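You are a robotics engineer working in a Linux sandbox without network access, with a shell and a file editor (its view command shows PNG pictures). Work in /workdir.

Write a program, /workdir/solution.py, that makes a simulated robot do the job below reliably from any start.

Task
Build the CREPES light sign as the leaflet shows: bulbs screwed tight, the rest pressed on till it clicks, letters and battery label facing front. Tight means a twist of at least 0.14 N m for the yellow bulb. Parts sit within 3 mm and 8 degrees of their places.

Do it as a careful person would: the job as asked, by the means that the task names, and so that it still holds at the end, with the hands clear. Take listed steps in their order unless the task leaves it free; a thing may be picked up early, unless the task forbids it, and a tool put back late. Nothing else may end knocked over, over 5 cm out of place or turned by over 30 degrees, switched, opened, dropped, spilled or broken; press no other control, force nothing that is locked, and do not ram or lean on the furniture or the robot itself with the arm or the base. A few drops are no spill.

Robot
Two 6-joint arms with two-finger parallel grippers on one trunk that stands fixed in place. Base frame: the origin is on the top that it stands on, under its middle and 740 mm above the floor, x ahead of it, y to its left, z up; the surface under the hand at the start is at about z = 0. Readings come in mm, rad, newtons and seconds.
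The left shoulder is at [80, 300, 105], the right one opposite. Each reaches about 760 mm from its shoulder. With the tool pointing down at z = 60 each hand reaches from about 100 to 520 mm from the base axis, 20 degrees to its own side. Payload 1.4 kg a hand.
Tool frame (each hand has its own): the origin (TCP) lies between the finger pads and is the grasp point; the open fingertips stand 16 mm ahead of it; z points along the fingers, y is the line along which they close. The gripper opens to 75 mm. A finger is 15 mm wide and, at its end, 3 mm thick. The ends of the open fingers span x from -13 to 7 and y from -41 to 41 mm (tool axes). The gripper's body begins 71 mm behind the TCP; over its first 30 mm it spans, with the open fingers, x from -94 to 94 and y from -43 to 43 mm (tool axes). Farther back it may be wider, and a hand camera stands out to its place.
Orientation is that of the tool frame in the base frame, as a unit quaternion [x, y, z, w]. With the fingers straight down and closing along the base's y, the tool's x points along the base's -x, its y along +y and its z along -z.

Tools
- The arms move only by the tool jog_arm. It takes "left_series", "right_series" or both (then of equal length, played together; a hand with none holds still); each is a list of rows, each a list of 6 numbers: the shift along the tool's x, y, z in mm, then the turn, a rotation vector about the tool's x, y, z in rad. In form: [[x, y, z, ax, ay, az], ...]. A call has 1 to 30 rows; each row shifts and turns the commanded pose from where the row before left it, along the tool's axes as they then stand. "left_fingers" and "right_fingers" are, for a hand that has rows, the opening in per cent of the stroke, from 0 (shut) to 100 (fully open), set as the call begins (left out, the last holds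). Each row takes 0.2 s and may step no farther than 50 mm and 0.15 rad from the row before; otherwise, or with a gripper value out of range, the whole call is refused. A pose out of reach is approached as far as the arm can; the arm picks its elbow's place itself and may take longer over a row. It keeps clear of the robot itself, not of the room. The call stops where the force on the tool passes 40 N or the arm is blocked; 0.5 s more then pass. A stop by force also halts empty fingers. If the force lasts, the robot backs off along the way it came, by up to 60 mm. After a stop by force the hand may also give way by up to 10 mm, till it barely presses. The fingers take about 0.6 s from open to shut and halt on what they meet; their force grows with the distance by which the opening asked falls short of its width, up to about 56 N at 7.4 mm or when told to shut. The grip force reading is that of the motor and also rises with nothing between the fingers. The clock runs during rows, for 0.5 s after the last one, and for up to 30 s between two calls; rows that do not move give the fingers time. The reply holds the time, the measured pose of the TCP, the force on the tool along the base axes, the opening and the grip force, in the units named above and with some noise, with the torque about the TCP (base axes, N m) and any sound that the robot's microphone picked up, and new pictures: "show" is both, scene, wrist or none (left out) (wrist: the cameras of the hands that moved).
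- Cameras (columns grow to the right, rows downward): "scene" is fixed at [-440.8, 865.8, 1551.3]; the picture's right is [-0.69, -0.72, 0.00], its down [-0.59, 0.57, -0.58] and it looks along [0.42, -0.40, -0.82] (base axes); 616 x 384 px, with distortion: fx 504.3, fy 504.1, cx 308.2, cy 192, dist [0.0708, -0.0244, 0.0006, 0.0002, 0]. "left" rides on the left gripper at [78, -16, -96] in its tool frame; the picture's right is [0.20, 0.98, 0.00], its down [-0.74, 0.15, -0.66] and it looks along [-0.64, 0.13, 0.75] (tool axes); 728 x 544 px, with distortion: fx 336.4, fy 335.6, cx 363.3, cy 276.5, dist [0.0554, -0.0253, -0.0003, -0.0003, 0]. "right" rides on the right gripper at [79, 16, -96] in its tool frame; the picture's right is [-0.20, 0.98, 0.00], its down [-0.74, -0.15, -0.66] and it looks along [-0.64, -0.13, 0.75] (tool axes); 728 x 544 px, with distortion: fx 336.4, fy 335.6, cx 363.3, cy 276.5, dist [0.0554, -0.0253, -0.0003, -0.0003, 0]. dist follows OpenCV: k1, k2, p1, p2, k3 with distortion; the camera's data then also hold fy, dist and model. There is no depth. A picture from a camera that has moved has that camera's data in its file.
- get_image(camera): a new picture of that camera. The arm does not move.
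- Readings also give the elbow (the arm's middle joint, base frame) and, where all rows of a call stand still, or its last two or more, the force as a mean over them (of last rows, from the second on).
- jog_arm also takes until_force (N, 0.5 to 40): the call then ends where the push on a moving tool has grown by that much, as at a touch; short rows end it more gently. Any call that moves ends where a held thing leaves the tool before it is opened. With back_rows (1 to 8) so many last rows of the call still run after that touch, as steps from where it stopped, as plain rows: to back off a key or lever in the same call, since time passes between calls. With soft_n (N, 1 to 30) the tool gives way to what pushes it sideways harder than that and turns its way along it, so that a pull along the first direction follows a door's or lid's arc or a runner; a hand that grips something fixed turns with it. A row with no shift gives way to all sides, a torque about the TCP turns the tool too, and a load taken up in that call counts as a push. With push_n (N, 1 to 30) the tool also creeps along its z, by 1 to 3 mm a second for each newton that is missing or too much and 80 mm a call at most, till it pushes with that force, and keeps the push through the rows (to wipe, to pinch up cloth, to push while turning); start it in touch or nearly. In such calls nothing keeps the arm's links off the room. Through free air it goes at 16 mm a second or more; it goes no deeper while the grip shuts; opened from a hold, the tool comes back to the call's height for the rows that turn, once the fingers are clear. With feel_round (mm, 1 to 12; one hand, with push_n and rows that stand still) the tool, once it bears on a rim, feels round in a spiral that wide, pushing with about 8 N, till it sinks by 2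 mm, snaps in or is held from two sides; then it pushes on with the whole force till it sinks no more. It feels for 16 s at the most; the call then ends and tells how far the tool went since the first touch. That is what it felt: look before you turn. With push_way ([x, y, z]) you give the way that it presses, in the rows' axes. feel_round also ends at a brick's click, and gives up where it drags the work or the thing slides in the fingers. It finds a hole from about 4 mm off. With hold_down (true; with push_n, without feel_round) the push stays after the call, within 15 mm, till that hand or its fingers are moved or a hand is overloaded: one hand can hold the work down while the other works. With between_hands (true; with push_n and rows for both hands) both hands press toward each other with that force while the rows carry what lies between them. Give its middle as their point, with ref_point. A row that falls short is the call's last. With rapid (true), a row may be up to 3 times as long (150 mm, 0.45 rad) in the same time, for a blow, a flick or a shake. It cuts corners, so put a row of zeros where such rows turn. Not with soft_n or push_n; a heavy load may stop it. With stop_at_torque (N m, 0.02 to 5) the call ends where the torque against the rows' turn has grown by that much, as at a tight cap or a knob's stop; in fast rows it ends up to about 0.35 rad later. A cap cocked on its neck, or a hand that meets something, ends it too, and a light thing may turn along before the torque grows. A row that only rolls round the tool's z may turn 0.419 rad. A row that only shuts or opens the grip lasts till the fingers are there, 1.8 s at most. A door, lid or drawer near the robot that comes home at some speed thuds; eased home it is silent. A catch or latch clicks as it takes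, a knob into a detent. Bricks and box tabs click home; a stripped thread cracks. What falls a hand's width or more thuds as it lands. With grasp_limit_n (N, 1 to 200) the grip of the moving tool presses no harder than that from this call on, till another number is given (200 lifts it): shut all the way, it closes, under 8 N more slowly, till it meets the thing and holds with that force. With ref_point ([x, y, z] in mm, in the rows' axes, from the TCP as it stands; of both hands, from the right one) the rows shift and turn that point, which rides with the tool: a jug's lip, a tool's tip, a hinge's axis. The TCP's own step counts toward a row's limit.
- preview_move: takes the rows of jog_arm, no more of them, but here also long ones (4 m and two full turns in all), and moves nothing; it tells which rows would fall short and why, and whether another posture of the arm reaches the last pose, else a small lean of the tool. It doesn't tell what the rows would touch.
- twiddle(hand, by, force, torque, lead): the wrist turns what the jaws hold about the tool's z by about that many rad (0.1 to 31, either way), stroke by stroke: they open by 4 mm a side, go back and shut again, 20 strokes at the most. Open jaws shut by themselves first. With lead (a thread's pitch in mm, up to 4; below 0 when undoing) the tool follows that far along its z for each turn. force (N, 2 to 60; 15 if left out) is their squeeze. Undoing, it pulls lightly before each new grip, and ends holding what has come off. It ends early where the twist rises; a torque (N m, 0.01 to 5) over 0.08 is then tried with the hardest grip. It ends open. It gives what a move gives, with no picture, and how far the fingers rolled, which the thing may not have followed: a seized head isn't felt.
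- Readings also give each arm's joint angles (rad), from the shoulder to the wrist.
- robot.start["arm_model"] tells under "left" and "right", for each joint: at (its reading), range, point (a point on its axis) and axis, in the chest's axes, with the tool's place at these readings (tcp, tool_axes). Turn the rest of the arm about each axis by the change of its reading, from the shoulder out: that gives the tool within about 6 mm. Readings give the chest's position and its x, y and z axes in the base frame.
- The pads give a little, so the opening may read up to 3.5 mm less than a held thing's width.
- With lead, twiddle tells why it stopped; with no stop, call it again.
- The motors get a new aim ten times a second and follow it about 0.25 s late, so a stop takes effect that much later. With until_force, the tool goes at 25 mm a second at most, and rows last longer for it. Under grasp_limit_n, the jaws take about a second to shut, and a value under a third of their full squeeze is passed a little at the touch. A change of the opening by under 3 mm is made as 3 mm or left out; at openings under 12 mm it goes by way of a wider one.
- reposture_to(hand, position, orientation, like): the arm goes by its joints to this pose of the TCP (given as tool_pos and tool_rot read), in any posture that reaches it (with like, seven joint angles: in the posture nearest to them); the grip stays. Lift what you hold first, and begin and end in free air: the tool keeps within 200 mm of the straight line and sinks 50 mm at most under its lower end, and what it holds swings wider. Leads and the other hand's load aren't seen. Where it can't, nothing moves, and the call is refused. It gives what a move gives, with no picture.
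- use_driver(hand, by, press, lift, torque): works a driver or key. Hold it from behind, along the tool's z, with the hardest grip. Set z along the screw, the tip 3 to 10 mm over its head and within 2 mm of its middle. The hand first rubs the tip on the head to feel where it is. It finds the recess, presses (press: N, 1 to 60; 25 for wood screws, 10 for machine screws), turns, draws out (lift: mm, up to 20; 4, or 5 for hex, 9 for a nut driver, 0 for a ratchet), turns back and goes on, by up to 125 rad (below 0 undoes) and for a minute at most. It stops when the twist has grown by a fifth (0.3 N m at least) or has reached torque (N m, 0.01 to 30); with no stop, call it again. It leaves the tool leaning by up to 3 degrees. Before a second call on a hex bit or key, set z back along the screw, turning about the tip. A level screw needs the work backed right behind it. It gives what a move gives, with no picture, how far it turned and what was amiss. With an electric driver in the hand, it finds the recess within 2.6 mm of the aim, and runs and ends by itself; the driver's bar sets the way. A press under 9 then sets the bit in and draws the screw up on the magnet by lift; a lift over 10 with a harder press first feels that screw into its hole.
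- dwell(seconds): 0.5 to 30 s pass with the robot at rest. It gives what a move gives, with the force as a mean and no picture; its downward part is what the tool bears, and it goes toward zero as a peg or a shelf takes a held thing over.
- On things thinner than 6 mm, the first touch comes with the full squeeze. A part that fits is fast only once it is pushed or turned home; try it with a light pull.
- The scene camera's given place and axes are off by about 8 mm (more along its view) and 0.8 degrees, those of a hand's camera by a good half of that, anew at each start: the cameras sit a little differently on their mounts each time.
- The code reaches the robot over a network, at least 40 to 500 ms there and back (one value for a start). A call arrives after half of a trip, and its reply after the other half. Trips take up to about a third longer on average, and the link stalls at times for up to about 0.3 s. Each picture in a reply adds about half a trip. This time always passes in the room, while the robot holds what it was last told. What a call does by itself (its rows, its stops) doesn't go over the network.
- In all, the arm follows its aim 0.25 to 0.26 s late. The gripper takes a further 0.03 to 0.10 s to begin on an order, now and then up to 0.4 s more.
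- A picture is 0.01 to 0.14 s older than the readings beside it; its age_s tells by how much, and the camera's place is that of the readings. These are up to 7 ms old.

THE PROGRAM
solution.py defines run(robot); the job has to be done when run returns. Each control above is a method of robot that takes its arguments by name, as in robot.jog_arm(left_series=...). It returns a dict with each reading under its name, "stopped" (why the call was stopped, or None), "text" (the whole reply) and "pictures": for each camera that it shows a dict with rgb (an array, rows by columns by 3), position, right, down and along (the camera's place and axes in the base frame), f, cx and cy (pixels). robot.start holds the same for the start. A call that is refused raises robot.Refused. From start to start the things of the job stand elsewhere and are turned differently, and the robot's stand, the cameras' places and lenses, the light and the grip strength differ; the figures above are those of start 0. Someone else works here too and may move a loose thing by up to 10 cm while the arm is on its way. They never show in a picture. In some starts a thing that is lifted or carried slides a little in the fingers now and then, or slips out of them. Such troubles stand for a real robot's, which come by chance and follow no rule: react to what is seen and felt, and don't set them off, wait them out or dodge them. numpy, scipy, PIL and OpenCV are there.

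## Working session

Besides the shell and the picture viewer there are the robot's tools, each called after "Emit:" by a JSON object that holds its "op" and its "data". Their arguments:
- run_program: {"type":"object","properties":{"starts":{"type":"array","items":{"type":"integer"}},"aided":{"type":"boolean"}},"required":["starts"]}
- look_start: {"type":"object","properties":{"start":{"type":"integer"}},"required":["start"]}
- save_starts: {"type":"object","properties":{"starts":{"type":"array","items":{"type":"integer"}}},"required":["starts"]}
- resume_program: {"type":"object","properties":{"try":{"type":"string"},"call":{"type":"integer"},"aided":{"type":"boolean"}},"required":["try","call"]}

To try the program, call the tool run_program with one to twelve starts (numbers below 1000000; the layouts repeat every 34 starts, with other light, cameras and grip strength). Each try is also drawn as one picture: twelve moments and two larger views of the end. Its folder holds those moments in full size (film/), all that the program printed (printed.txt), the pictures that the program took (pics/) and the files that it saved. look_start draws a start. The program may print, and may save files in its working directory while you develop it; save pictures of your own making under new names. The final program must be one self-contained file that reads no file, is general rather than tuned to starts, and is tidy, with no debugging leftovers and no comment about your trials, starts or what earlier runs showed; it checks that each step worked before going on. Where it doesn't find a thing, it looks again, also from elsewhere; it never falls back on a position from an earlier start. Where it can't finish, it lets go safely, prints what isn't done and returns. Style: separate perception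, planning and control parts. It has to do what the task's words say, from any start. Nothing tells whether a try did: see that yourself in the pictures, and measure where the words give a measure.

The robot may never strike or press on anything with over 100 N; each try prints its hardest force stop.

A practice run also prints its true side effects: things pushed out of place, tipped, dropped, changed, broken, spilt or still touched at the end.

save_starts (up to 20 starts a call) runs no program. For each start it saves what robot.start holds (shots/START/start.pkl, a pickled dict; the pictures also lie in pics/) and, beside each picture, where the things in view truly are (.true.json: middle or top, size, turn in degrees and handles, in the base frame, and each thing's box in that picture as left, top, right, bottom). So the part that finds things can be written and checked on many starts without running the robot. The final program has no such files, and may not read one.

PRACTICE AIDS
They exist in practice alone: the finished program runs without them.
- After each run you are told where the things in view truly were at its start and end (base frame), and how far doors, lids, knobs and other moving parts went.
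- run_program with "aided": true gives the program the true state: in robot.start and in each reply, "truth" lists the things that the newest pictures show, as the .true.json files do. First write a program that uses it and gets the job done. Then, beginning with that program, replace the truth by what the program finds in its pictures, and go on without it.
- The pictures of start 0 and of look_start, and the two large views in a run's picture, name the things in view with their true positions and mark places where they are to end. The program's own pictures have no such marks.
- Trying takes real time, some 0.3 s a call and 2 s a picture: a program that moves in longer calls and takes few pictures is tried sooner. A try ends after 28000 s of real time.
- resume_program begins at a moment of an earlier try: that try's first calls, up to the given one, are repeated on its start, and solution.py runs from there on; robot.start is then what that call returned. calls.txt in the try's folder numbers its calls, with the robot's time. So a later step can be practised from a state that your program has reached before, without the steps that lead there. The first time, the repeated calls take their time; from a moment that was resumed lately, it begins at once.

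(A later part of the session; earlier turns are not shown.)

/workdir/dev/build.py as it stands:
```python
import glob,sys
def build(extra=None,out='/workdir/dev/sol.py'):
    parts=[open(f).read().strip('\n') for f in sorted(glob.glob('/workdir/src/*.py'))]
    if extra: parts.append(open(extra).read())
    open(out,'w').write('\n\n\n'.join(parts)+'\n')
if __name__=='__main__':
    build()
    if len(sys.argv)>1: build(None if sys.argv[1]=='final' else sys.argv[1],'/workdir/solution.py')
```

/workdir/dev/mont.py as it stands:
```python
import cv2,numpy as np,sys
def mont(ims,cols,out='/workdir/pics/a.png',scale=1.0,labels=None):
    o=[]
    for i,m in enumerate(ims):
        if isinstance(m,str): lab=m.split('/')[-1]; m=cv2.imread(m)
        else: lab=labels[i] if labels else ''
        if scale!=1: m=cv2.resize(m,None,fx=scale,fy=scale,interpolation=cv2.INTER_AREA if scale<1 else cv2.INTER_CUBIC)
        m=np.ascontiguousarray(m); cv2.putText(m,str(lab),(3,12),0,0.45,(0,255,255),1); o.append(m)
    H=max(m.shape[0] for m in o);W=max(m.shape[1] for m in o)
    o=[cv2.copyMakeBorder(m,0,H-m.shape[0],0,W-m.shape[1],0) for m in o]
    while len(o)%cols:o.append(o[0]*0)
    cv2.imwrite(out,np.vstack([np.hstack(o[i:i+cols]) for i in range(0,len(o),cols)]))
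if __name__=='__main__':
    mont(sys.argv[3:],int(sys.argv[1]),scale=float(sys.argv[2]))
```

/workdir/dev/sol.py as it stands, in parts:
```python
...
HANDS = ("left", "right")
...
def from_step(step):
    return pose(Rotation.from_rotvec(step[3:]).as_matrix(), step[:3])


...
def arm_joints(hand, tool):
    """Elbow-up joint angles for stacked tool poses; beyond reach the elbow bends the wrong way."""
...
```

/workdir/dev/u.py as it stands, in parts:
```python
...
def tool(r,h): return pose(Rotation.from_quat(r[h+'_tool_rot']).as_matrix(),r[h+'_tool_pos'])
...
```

```bash
cd /workdir; head -32 runs/007_start0/printed.txt | cut -c1-220; echo; grep -v "stops so far" runs/007_start29/printed.txt | head -75 | cut -c1-260; grep -n "stopped" runs/007_start29/printed.txt | cut -c1-300; cat /tmp/p1.txt
```

```text
base left 0.69 823 [-11.284   3.09  -15.952  -0.029   2.954  -1.67 ]
base left 0.82 785 [-7.718  7.219 -0.108  0.541  1.035  1.02 ]
base left 0.77 885 [-5.811 11.386  1.865  0.667  0.48   0.895]
base right 0.68 880 [ 3.685  9.777  0.857  2.331 -1.635  1.372]
base right 0.76 971 [-2.202 -1.111  2.632  0.481  0.253  0.249]
base right 0.84 844 [ 0.291 -0.841 -0.876 -0.136  0.031  0.051]
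gauge [10.834  2.816  0.     0.     0.    -0.608]
plan bulb [('right', array([188., -73.,  36.]))]
sight bulb 0.73 87 [-1.29  4.43  1.95 -0.    0.   -0.  ]
held 0.6 69 [ 2.1 -0.1  4.7  0.  -3.2  0. ]
base 0.65 408 [ 1.049 -1.412  0.98  -0.535  0.006  0.273]
align item [ 0.213  0.305 14.944  0.316  2.795 -0.008] F [1.3, 1.6, 0.4] gap 37.6 t 49.4
held 0.55 70 [-0.  -0.1  0.2 -0.1 -0.1 -0. ]
base 0.69 400 [ 1.597 -1.141  0.682 -0.341 -0.158  0.316]
align item [-2.502  0.198 17.354 -0.153  0.919  0.001] F [-0.1, -0.7, -1.2] gap 37.6 t 50.8
held 0.54 64 [-0.1 -0.1  0.  -0.1  0.1 -0. ]
base 0.69 412 [ 1.266 -1.318  0.788 -0.337 -0.128  0.279]
align item [-0.951 -0.218 17.976 -0.175  0.054  0.   ] F [-0.1, -0.1, -1.0] gap 37.6 t 52.0
held 0.51 62 [-0.1 -0.1  0.1 -0.1  0.   0. ]
base 0.7 419 [ 0.789 -0.475  0.543 -0.195 -0.059  0.064]
align item [-0.775 -0.105 17.959 -0.133 -0.03  -0.   ] F [0.1, -0.4, -0.7] gap 37.6 t 53.3
push 4 {} item [ 1.579  0.134 13.389  0.154 -0.538  0.157] F [-0.8, 1.0, -0.2] gap 37.6 t 56.0
held 0.54 65 [-0.3  0.1 -0.1  0.1  0.4  0. ]
base 0.71 401 [ 0.311 -0.554  0.294 -0.117 -0.088  0.16 ]
   [20 81s] fingers rolled: 2.269 | strokes: 2 | stopped: the grip shut on nothing
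twiddle item [  2.78    4.948  10.726   0.971  -0.691 -10.236] F [0.6, -1.2, -0.7] gap 0.6 t 80.9
the grip shut on nothing
held 0.13 15 [ 0.9  0.3  1.1 -1.7  2.4  0. ]
base 0.72 335 [ 0.516 -0.445  0.032 -0.287 -0.036 -0.01 ]
seen item [  5.153   2.869   9.735  -0.681  -2.899 -10.353] F [0.2, 0.8, -0.3] gap 0.6 t 81.8
plan bulb [('right', array([180.,   1.,  36.]))]
sight bulb 0.78 90 [ 2.69  3.02 -1.16  0.    0.01  0.  ]

base left 0.51 564 [20.622 15.335 -3.19   3.882 -2.074 -0.79 ]
base left 0.86 848 [-9.129 -7.132 15.057 -2.639  1.377  1.019]
base left 0.78 950 [ 1.803 -4.028  4.458 -0.39   0.352  1.562]
base right 0.78 997 [-3.991 18.023  6.498  1.762  0.859 -1.344]
base right 0.82 1046 [-3.912 -0.205  3.418  0.7    0.336  0.127]
base right 0.87 877 [-0.331  0.173  0.13  -0.189  0.247 -0.053]
gauge [-3.456  0.021  0.     0.     0.    -0.212]
plan knob [('right', array([319., 174.,  34.]))]
sight knob 0.78 99 [ 4.63 -0.66 -1.53  0.   -0.   -0.  ]
held 0.73 78 [-1.1 -0.4 -0.1 -0.   1.2  0. ]
base 0.76 235 [ 1.282 -0.664 -1.068 -0.405  0.043 -0.084]
align item [-4.603  1.71  20.488  0.498 -1.077  0.005] F [0.8, 3.0, 0.9] gap 27.0 t 41.8
held 0.74 77 [-0.4 -0.2  0.6 -0.2  0.2  0. ]
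base 0.78 237 [ 1.19  -0.111  0.23  -0.074 -0.018 -0.028]
align item [ 0.054  0.744 19.121 -0.026 -0.811 -0.   ] F [-1.1, -1.2, -0.2] gap 27.0 t 43.0
held 0.71 76 [ 0.1 -0.  -0.2 -0.1 -0.1  0. ]
base 0.79 239 [ 0.926 -0.111  1.027  0.01  -0.078 -0.046]
align item [-0.158 -1.946 12.678 -0.768  0.274  0.002] F [-0.1, 2.1, 0.1] gap 27.0 t 44.1
held 0.75 79 [ 0.4  0.  -0.9 -0.6  0.6 -0. ]
base 0.8 249 [ 0.582 -0.285 -0.384 -0.143  0.008 -0.047]
align item [ 1.78   2.369 22.742  0.166 -0.794  0.001] F [-0.7, -1.6, -0.6] gap 27.0 t 45.2
push 3 {} item [-0.222 -0.213  7.18  -0.407  0.033  0.035] F [0.8, 1.8, -0.6] gap 27.0 t 48.3
push 8 {} item [ 0.087 -0.061 -0.608 -0.194 -0.442  0.067] F [-1.8, 1.6, 6.6] gap 27.0 t 50.1
push 14 {} item [ 0.489 -0.08  -2.221 -0.092 -0.917  0.085] F [-4.8, 0.8, 13.0] gap 27.0 t 51.9
   [21 54s] heard: snap
push 22 {} item [ 0.675 -0.246 -5.252 -0.361 -1.842  0.176] F [-8.4, -2.9, 18.3] gap 27.0 t 53.7
push 30 {} item [  1.639  -1.799 -12.165  -0.854  -2.758   0.238] F [-11.5, -4.2, 26.7] gap 27.0 t 55.5
held 0.59 65 [ 0.1  0.1 -2.3 -2.2  1.3 -0.2]
base 0.83 183 [ 2.134  1.029 -8.559 -0.37  -0.644 -0.451]
seen item [ 0.704  0.92  -1.646  1.521 -5.442 90.038] F [-11.5, -4.2, 26.7] gap 27.0 t 55.5
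plan C [('left', array([120., 580.,   0.])), ('left', array([404., 156.,  62.]))]
sight C 0.57 147 [-3.08 -1.35  3.4  -0.01 -0.   -0.  ]
setback the C is not where it was thought to be
plan C [('left', array([ 78., 569.,  16.])), ('left', array([520., 340.,   0.])), ('left', array([404., 156.,  62.]))]
sight C 0.53 142 [-5.    6.63 -2.13  0.02  0.   -0.01]
held 0.16 48 [ 5.   0.4 -0.3 -0.1 -0.6 -2.7]
put [ 0.77  4.83  2.69 -0.01  0.    0.  ]
plan C [('left', array([520., 340.,   0.])), ('left', array([404., 156.,  62.]))]
sight C 0.52 120 [ 3.34  6.23  2.84 -0.   -0.04  0.01]
held 0.72 157 [ 1.1 -1.8  2.  -0.2  1.1  0.4]
put [ 2.45 -1.41 -0.77  0.   -0.01  0.  ]
plan C [('left', array([404., 156.,  62.]))]
sight C 0.59 116 [ 0.28  0.81  0.73  0.01 -0.   -0.  ]
held 0.48 108 [ 1.6 -0.   3.1  1.9 -1.  -0. ]
base 0.78 277 [ 1.196 -2.202 -0.231  0.103 -0.142 -0.04 ]
align item [-2.798  5.876 12.771  1.97   1.772 -0.196] F [1.6, 1.1, 3.8] gap 19.7 t 123.3
held 0.46 103 [ 0.   0.1  0.2  0.1 -0.1 -0. ]
base 0.8 300 [-1.233 -0.758  0.039 -0.009 -0.061  0.275]
align item [ 1.857  1.277 13.669  0.299  0.267 -0.024] F [-0.3, -0.3, -0.8] gap 19.7 t 124.6
held 0.45 99 [-0.  -0.   0.  -0.   0.  -0.1]
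base 0.8 296 [-0.629 -0.349  0.423  0.012 -0.056  0.15 ]
align item [ 0.181  0.228 14.345 -0.17  -0.309  0.33 ] F [0.3, -0.6, -1.2] gap 19.7 t 125.7
push 3 {} item [-0.141 -0.331  6.622 -0.268 -0.225  0.322] F [2.1, -1.2, 0.4] gap 19.7 t 127.6
push 8 {} item [ 1.066 -0.729  1.353  0.047 -0.536  0.275] F [0.1, 0.0, 6.5] gap 19.7 t 129.4
push 14 {} item [ 2.007 -0.824  0.124  0.199 -0.862  0.378] F [1.1, 3.1, 13.0] gap 19.7 t 131.2
push 22 {} item [ 5.756  0.042 -1.921  0.6   -2.081  0.368] F [-0.3, 5.8, 21.8] gap 19.7 t 133.1
push 30 {} item [ 6.193 -1.304 -8.031  0.501 -2.327  0.453] F [-0.3, 7.6, 27.0] gap 19.7 t 134.9
held 0.47 94 [ 0.2  0.   0.4 -1.7 -4.4 -0.3]
base 0.73 291 [-0.394 -4.23  -6.62  -0.248  0.187  0.013]
seen item [ 0.469  0.237 -1.518 -1.004  1.921  0.43 ] F [-0.3, 7.6, 27.0] gap 19.7 t 134.9
plan battery [('left', array([ 140., -120.,    1.])), ('right', array([ 319., -177.,   31.]))]
sight battery 0.17 28 [ 8.84 -0.23  9.82 -0.   -0.02  0.  ]
setback the battery was not gripped
plan battery [('left', array([ 140., -120.,    1.])), ('right', array([ 319., -177.,   31.]))]
sight battery 0.15 21 [ 1.57 -0.32  1.07  0.    0.11 -0.  ]
held 0.02 3 [ 0.1 -0.2  0.5  0.2 -0.3 -0.3]
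put [-1.75  2.27 -4.89  0.01  0.02  0.01]
plan battery [('right', array([ 319., -177.,   31.]))]
sight battery 0.13 22 [-0.1   1.38  0.1   0.    0.   -0.01]
setback the battery was not gripped
plan battery [('right', array([ 319., -177.,   31.]))]
sight battery 0.21 40 [-13.99  -0.63   1.56   0.    -0.     0.  ]
setback the battery is not where it was thought to be
plan battery [('right', array([ 319., -177.,   31.]))]
sight battery 0.23 50 [-15.48  -2.12   1.37  -0.    -0.    -0.01]
31:   [23 57s] stops so far: 1, the hardest at 40 N | stopped in row 1 (right hand): the force on the tool passed its limit at 40 N (the readings are from after the stop); the commanded pose is now the measured one
110:   [67 159s] stops so far: 2, the hardest at 40 N | stopped in row 1 (left hand): the force on the tool passed its limit at 40 N (the readings are from after the stop); the commanded pose is now the measured one
0.7725183963775635 {'C': 136, 'R': 140, 'E': 140, 'P': 140, 'S': 138, 'battery': 252, 'knob': 70, 'bulb': 34} 205
0 b:r8 b:r0 b:r8 b:r8 k:r8 b:rr0 C:ll7 R:ll7 E:ll7 P:Xt E:ll14 S:llr14 9s
1 b:r24 b:r8 b:r8 b:r8 k:r24 b:rr8 C:ll22 R:lll43 E:lr42 P:Xt E:Xt S:lr24 10s
2 b:ll0 b:l32 b:rl0 b:r40 k:l0 b:ll16 C:lll7 R:lll7 E:lll7 P:Xt E:Xt S:lll22 16s
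3 b:r8 b:r0 b:r0 b:r8 k:r24 b:Xt C:lrr35 R:lrr21 E:lrr14 P:lrr7 E:lr7 S:lr7 14s
4 b:r0 b:r0 b:r0 b:r0 k:r32 b:rrr0 C:ll36 R:ll43 E:llr14 P:llr14 E:lr28 S:lr16 11s
5 b:r16 b:r8 b:r0 b:r0 k:l8 b:rr0 C:lll14 R:lll22 E:ll29 P:Xt E:lr14 S:llr14 12s
6 b:r8 b:r0 b:r0 b:r0 k:r0 b:rr32 C:lrr7 R:lr7 E:lrr14 P:Xt E:lr22 S:lr36 10s
7 b:r24 b:r16 b:r24 ? k:l24 b:rr0 C:lrr35 R:lrr21 E:lr14 P:Xt E:lrr7 S:rr7 11s
8 b:r32 b:r8 b:r8 b:r16 k:rl0 b:rr0 C:lrl7 R:lll14 E:lll14 P:ll22 E:llr21 S:llr7 12s
9 b:r32 b:r16 b:r16 b:r16 k:rl0 b:rl0 C:lll21 R:Xt E:ll14 P:lll7 E:ll7 S:ll7 9s
10 b:r0 b:r0 b:r0 b:r0 k:r0 b:rr0 C:lll7 R:ll7 E:ll14 P:lll14 E:ll29 S:lr24 8s
11 b:rl0 b:r24 b:r8 b:r8 k:l24 b:rr8 C:Xt R:ll22 E:ll22 P:Xt E:llr28 S:lr14 10s
12 b:r32 b:r16 b:r8 b:r8 k:r0 b:rl0 C:lr7 R:Xt E:llr14 P:ll7 E:lll7 S:ll7 9s
13 b:r24 b:r8 b:r0 b:r0 k:rl0 b:rr0 C:ll14 R:ll14 E:lll14 P:llr21 E:llr21 S:rr14 11s
14 b:r24 b:r16 b:r8 b:r8 k:X b:rr0 C:lll14 R:ll14 E:ll14 P:ll22 E:lr14 S:llr21 12s
15 b:r8 b:r8 b:r16 b:r16 k:r0 b:rl0 C:lr7 R:ll14 E:llr7 P:ll7 E:ll7 S:lll0 10s
16 b:rl8 b:r24 b:r8 b:r8 k:l0 b:rr8 C:lrl24 R:rrl32 E:rl32 P:lrr42 E:lr28 S:lr21 14s
17 b:r8 b:r0 b:r0 b:r0 k:r16 b:rr0 C:lr21 R:lrr14 E:lr7 P:lr7 E:lr7 S:lr7 7s
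18 b:r16 b:r8 b:r8 b:r8 k:r16 b:ll0 C:lrr21 R:ll35 E:rrr14 P:ll21 E:lr7 S:lr0 13s
19 b:r8 b:r0 b:r0 b:r0 k:r24 b:lr8 C:ll7 R:lll7 E:ll7 P:ll7 E:lrr7 S:ll22 10s
20 b:r8 b:r0 b:r0 b:r0 k:r0 b:rlr16 C:lll7 R:ll7 E:ll7 P:ll14 E:ll22 S:lll36 14s
21 b:r24 b:r16 b:r8 b:r8 k:r32 b:rll0 C:lr28 R:ll21 E:ll14 P:lrl7 E:Xt S:ll0 13s
22 b:r24 b:r8 b:r0 b:r0 k:X b:lr0 C:ll7 R:Xt E:ll22 P:Xt E:lr21 S:Xt 7s
23 b:r8 b:r0 b:r8 b:r8 k:r0 b:Xt C:llr7 R:llr7 E:ll22 P:lr14 E:lr22 S:lr29 8s
24 b:rl0 b:ll0 b:r32 b:r16 k:rl0 b:rr16 C:lrl16 R:rrl16 E:ll22 P:ll29 E:ll36 S:llr35 12s
25 b:r8 b:r8 b:r0 b:r8 k:r0 b:rl0 C:llr7 R:lrr0 E:ll14 P:lll7 E:ll7 S:ll7 11s
26 b:r16 b:r8 b:r0 b:r0 k:r0 b:lll16 C:lll7 R:ll7 E:lll7 P:ll7 E:ll14 S:lll22 12s
27 b:r32 b:r16 b:r8 b:r0 k:rl0 b:rr0 C:ll29 R:ll14 E:ll14 P:llr35 E:X S:lr14 9s
28 b:l32 b:ll0 b:r24 b:r8 k:X b:rr8 C:ll16 R:lrl16 E:lll14 P:rl29 E:lll14 S:Xt 11s
29 b:r16 b:r8 b:r8 b:r8 k:r24 b:lr0 C:ll7 R:lll7 E:lll22 P:llr21 E:lr7 S:lr7 9s
30 b:r24 b:r16 b:r8 b:r0 k:l8 b:rrr0 C:ll14 R:lll7 E:ll22 P:lll22 E:lr14 S:lr14 12s
31 b:r8 b:r0 b:r0 b:r8 k:r0 b:rll16 C:ll7 R:llr7 E:lr14 P:ll7 E:ll7 S:ll14 10s
32 b:r0 b:r0 b:r0 b:r0 k:r0 b:rr16 C:ll22 R:ll7 E:lrl7 P:ll14 E:ll22 S:lll29 9s
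33 b:r8 b:r8 b:r24 b:r24 k:r0 b:rr0 C:lll7 R:ll7 E:rr14 P:ll22 E:ll36 S:rr0 9s
```

```bash
cd /workdir; grep -n "heard" runs/007_start29/printed.txt | cut -c1-100; cat > dev/trace.py <<'EOF'
from u import *
def trace(run,a,b):
    L=pickle.load(open(f'/workdir/runs/{run}/log.pkl','rb'));aim={h:tool(L[0][2],h) for h in HANDS}
    for i,(n,kw,o) in enumerate(L):
        for h in HANDS:
            if h+'_series' in kw or kw.get('hand')==h:
                old=aim[h]
                for r in kw.get(h+'_series',[]): aim[h]=aim[h]@from_step(np.array(r,float))
                T=tool(o,h)
                if a<=i<=b: print(i,n[:3],h[0],'%.1f'%o['time'],len(kw.get(h+'_series',[])),'cmd',(aim[h]-old)[:3,3].round(1),'pos',T[:3,3],'err',(T-aim[h])[:3,3].round(1),'dq',((arm_joints(h,T)-arm_joints(h,aim[h]))*57.3).round(1),'F',o[h+'_wrist_force'],{k:v for k,v in kw.items() if 'series' not in k and k not in('show','push_way')})
                if o['stopped'] or 'push_n' in kw or n!='jog_arm': aim[h]=T
if __name__=='__main__': trace(sys.argv[1],int(sys.argv[2]),int(sys.argv[3]))
EOF
python3 dev/trace.py 007_start29 9 27; ls runs/007_start29/pics | grep png | tr '\n' ' '
```

```text
25:   [21 54s] heard: snap
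88:   [55 133s] heard: snap | stops so far: 1, the hardest at 40 N
9 jog r 30.5 11 cmd [ -20.9 -215.5  -94.7] pos [ 315.4 -345.1   59.7] err [-0.  -0.1  1.1] dq [-0.  -0.5  0.3 -0.2 -0.1 -0.3] F [0.7, 0.5, 0.1] {'right_fingers': 66.66666666666667}
10 jog r 32.4 5 cmd [-15.5  -5.2 -42. ] pos [ 300.2 -349.    18.7] err [0.3 1.1 2.1] dq [ 0.1 -0.3 -0.2  0.3 -0.2  0.1] F [0.3, 0.2, 0.7] {}
11 jog r 33.3 1 cmd [-0.3 -1.2 -2.1] pos [ 300.  -349.5   17. ] err [0.3 1.8 2.5] dq [ 0.1 -0.5 -0.1  0.3 -0.4  0.2] F [0.4, 1.3, 3.6] {}
12 jog r 35.0 1 cmd [0. 0. 0.] pos [ 299.7 -349.9   17. ] err [0.  1.4 2.5] dq [ 0.  -0.2 -0.4  0.7 -0.4  0. ] F [0.4, -0.3, 2.8] {'grasp_limit_n': 40.0, 'right_fingers': 0.0}
13 jog r 41.8 30 cmd [ 15.3 533.1  68.5] pos [312.3 182.5  82.5] err [-2.6  0.7 -0.5] dq [ 0.3 -0.4  0.8 -0.4 -0.2  0.2] F [0.8, 3.0, 0.9] {}
14 jog r 43.0 1 cmd [ 5.2 -1.4 -3.4] pos [318.5 181.6  82.1] err [-1.6  1.2  2.6] dq [ 0.3 -0.3  0.3 -0.2  0.3  0.4] F [-1.1, -1.2, -0.2] {}
15 jog r 44.1 1 cmd [ 0.3 -0.7 -2.2] pos [319.  179.1  76.2] err [-1.4 -0.6 -1.2] dq [ 0.2 -1.3  3.  -1.5  0.4  0.1] F [-0.1, 2.1, 0.1] {}
16 jog r 45.2 1 cmd [0.  1.6 4.4] pos [320.4 183.   84.4] err [-0.1  1.8  2.7] dq [ 0.1  1.5 -3.4  1.5  0.3  0.1] F [-0.7, -1.6, -0.6] {}
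17 jog r 46.5 1 cmd [-1.5 -2.5 -5.9] pos [318.2 179.   76. ] err [-0.7  0.3  0.2] dq [ 0.2  0.6 -1.2  0.8  0.3  0.1] F [0.8, 3.0, -0.4] {}
18 jog r 48.3 5 cmd [0. 0. 0.] pos [318.7 180.5  68.6] err [-0.2  1.8 -7.2] dq [ 0.2 -0.5  2.7 -2.3  0.4  0.1] F [0.8, 1.8, -0.6] {'push_n': 3}
19 jog r 50.1 5 cmd [0. 0. 0.] pos [318.8 180.5  60.8] err [ 0.1  0.  -7.8] dq [ 0.1 -1.9  5.7 -4.1  0.4  0. ] F [-1.8, 1.6, 6.6] {'push_n': 8}
20 jog r 51.9 5 cmd [0. 0. 0.] pos [319.  180.4  59.2] err [ 0.2 -0.1 -1.6] dq [ 0.1 -0.7  1.9 -1.5  0.4  0. ] F [-4.8, 0.8, 13.0] {'push_n': 14}
21 jog r 53.7 5 cmd [0. 0. 0.] pos [318.8 180.3  56.2] err [-0.2 -0.1 -3. ] dq [ 0.3 -0.5  2.  -1.5  1.   0.1] F [-8.4, -2.9, 18.3] {'push_n': 22}
22 jog r 55.5 5 cmd [0. 0. 0.] pos [319.4 178.9  49.3] err [ 0.6 -1.4 -6.9] dq [ 0.2 -0.6  3.  -2.3  1.   0. ] F [-11.5, -4.2, 26.7] {'push_n': 30}
23 jog r 56.6 1 cmd [0. 0. 0.] pos [320.7 183.   57.6] err [1.3 4.1 8.3] dq [ 0.3 -1.3  1.2 -1.9  1.1 -0.1] F [-1.8, 4.0, 7.7] {'right_fingers': 50.666666666666664}
24 jog r 57.7 2 cmd [-13.5  -1.2  39.8] pos [309.1 180.1  91.2] err [ 1.9 -1.7 -6.2] dq [-0.4  0.7 -0.3  0.4 -0.6 -0.5] F [-0.8, -3.6, -1.4] {}
25 jog r 63.4 21 cmd [  -9.9 -637.5  138.3] pos [ 300.  -453.9  238. ] err [2.7 1.9 2.3] dq [ 1.9  1.6 -2.   1.7  2.4  1.1] F [0.9, -0.8, 1.2] {}
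26 jog l 66.6 12 cmd [ 154.4  -59.1 -177. ] pos [456.  348.1  51.7] err [-0.2  1.3  0.3] dq [ 0.  -0.1 -0.   0.   0.7  0.4] F [-0.5, 0.1, 0.6] {'left_fingers': 85.33333333333333}
27 jog l 70.0 8 cmd [ 80.6 -51.1  11.8] pos [540.4 295.9  62.6] err [ 3.6  0.2 -0.6] dq [ 0.   0.3 -0.5 -0.5  0.1 -0.4] F [-2.5, -0.1, -1.1] {'left_fingers': 96.0}
000_left.png 000_right.png 000_scene.png 002_left.png 004_left.png 005_left.png 008_right.png 010_right.png 011_right.png 013_right.png 018_right.png 020_right.png 021_right.png 022_right.png 023_right.png 024_right.png 026_right.png 027_right.png 028_right.png 030_right.png 032_right.png 035_left.png 036_left.png 043_left.png 048_left.png 053_left.png 058_left.png 065_left.png 066_left.png 067_left.png 069_left.png 070_left.png 071_left.png 072_left.png 074_left.png 076_left.png 077_left.png 082_left.png 088_left.png 094_right.png 101_right.png 103_right.png 104_right.png 111_right.png 118_right.png 
```

```bash
cd /workdir; cat >> dev/u.py <<'EOF'
def loadlog(run):
    """log entries with a loader for their pictures"""
    L=pickle.load(open(f'/workdir/runs/{run}/log.pkl','rb'));files={h:sorted(glob.glob(f'/workdir/runs/{run}/pics/*_{h}.png'),key=lambda f:int(f.split('/')[-1].split('_')[0])) for h in('left','right','scene')}
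    for n,kw,o in L:
        for h,p in o['pictures'].items(): p['file']=files[h].pop(0)
    return L
def withrgb(p): return {**p,'rgb':cv2.imread(p['file'])[...,::-1]}
EOF
python3 - <<'EOF'
import sys; sys.path.insert(0,'/workdir/dev')
from u import *
L=loadlog('007_start29');I=[(i,p['file']) for i,(n,kw,o) in enumerate(L) for h,p in o['pictures'].items()]
print([(i,f[-13:-4]) for i,f in I])
D=dict(I);mont([D[i] for i in(13,26,27,31,49,61)],3,scale=.65)
EOF
```

```text
[(0, '000_scene'), (0, '000_right'), (0, '/000_left'), (2, '/002_left'), (3, '/004_left'), (4, '/005_left'), (6, '008_right'), (7, '010_right'), (8, '011_right'), (9, '013_right'), (13, '018_right'), (14, '020_right'), (15, '021_right'), (16, '022_right'), (17, '023_right'), (18, '024_right'), (19, '026_right'), (20, '027_right'), (21, '028_right'), (22, '030_right'), (24, '032_right'), (26, '/035_left'), (27, '/036_left'), (32, '/043_left'), (36, '/048_left'), (40, '/053_left'), (44, '/058_left'), (49, '/065_left'), (50, '/066_left'), (51, '/067_left'), (52, '/069_left'), (53, '/070_left'), (54, '/071_left'), (55, '/072_left'), (56, '/074_left'), (58, '/076_left'), (59, '/077_left'), (63, '/082_left'), (68, '/088_left'), (73, '094_right'), (79, '101_right'), (80, '103_right'), (81, '104_right'), (87, '111_right'), (93, '118_right')]Traceback (most recent call last):
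  File "<stdin>", line 5, in <module>
KeyError: 31
```

```bash
cd /workdir; cat > dev/sh.py <<'EOF'
from u import *
L=loadlog(sys.argv[1]);D={i:p['file'] for i,(n,kw,o) in enumerate(L) for h,p in o['pictures'].items()}
ims=[cv2.imread(D[int(i)])[:440] for i in sys.argv[4:]]
ims=[np.uint8(255*(m/255.)**.8) for m in ims]
mont(ims,int(sys.argv[2]),scale=float(sys.argv[3]),labels=sys.argv[4:])
EOF
python3 dev/sh.py 007_start29 3 .65 13 27 32 40 49 59
```

```text
(no output)
```

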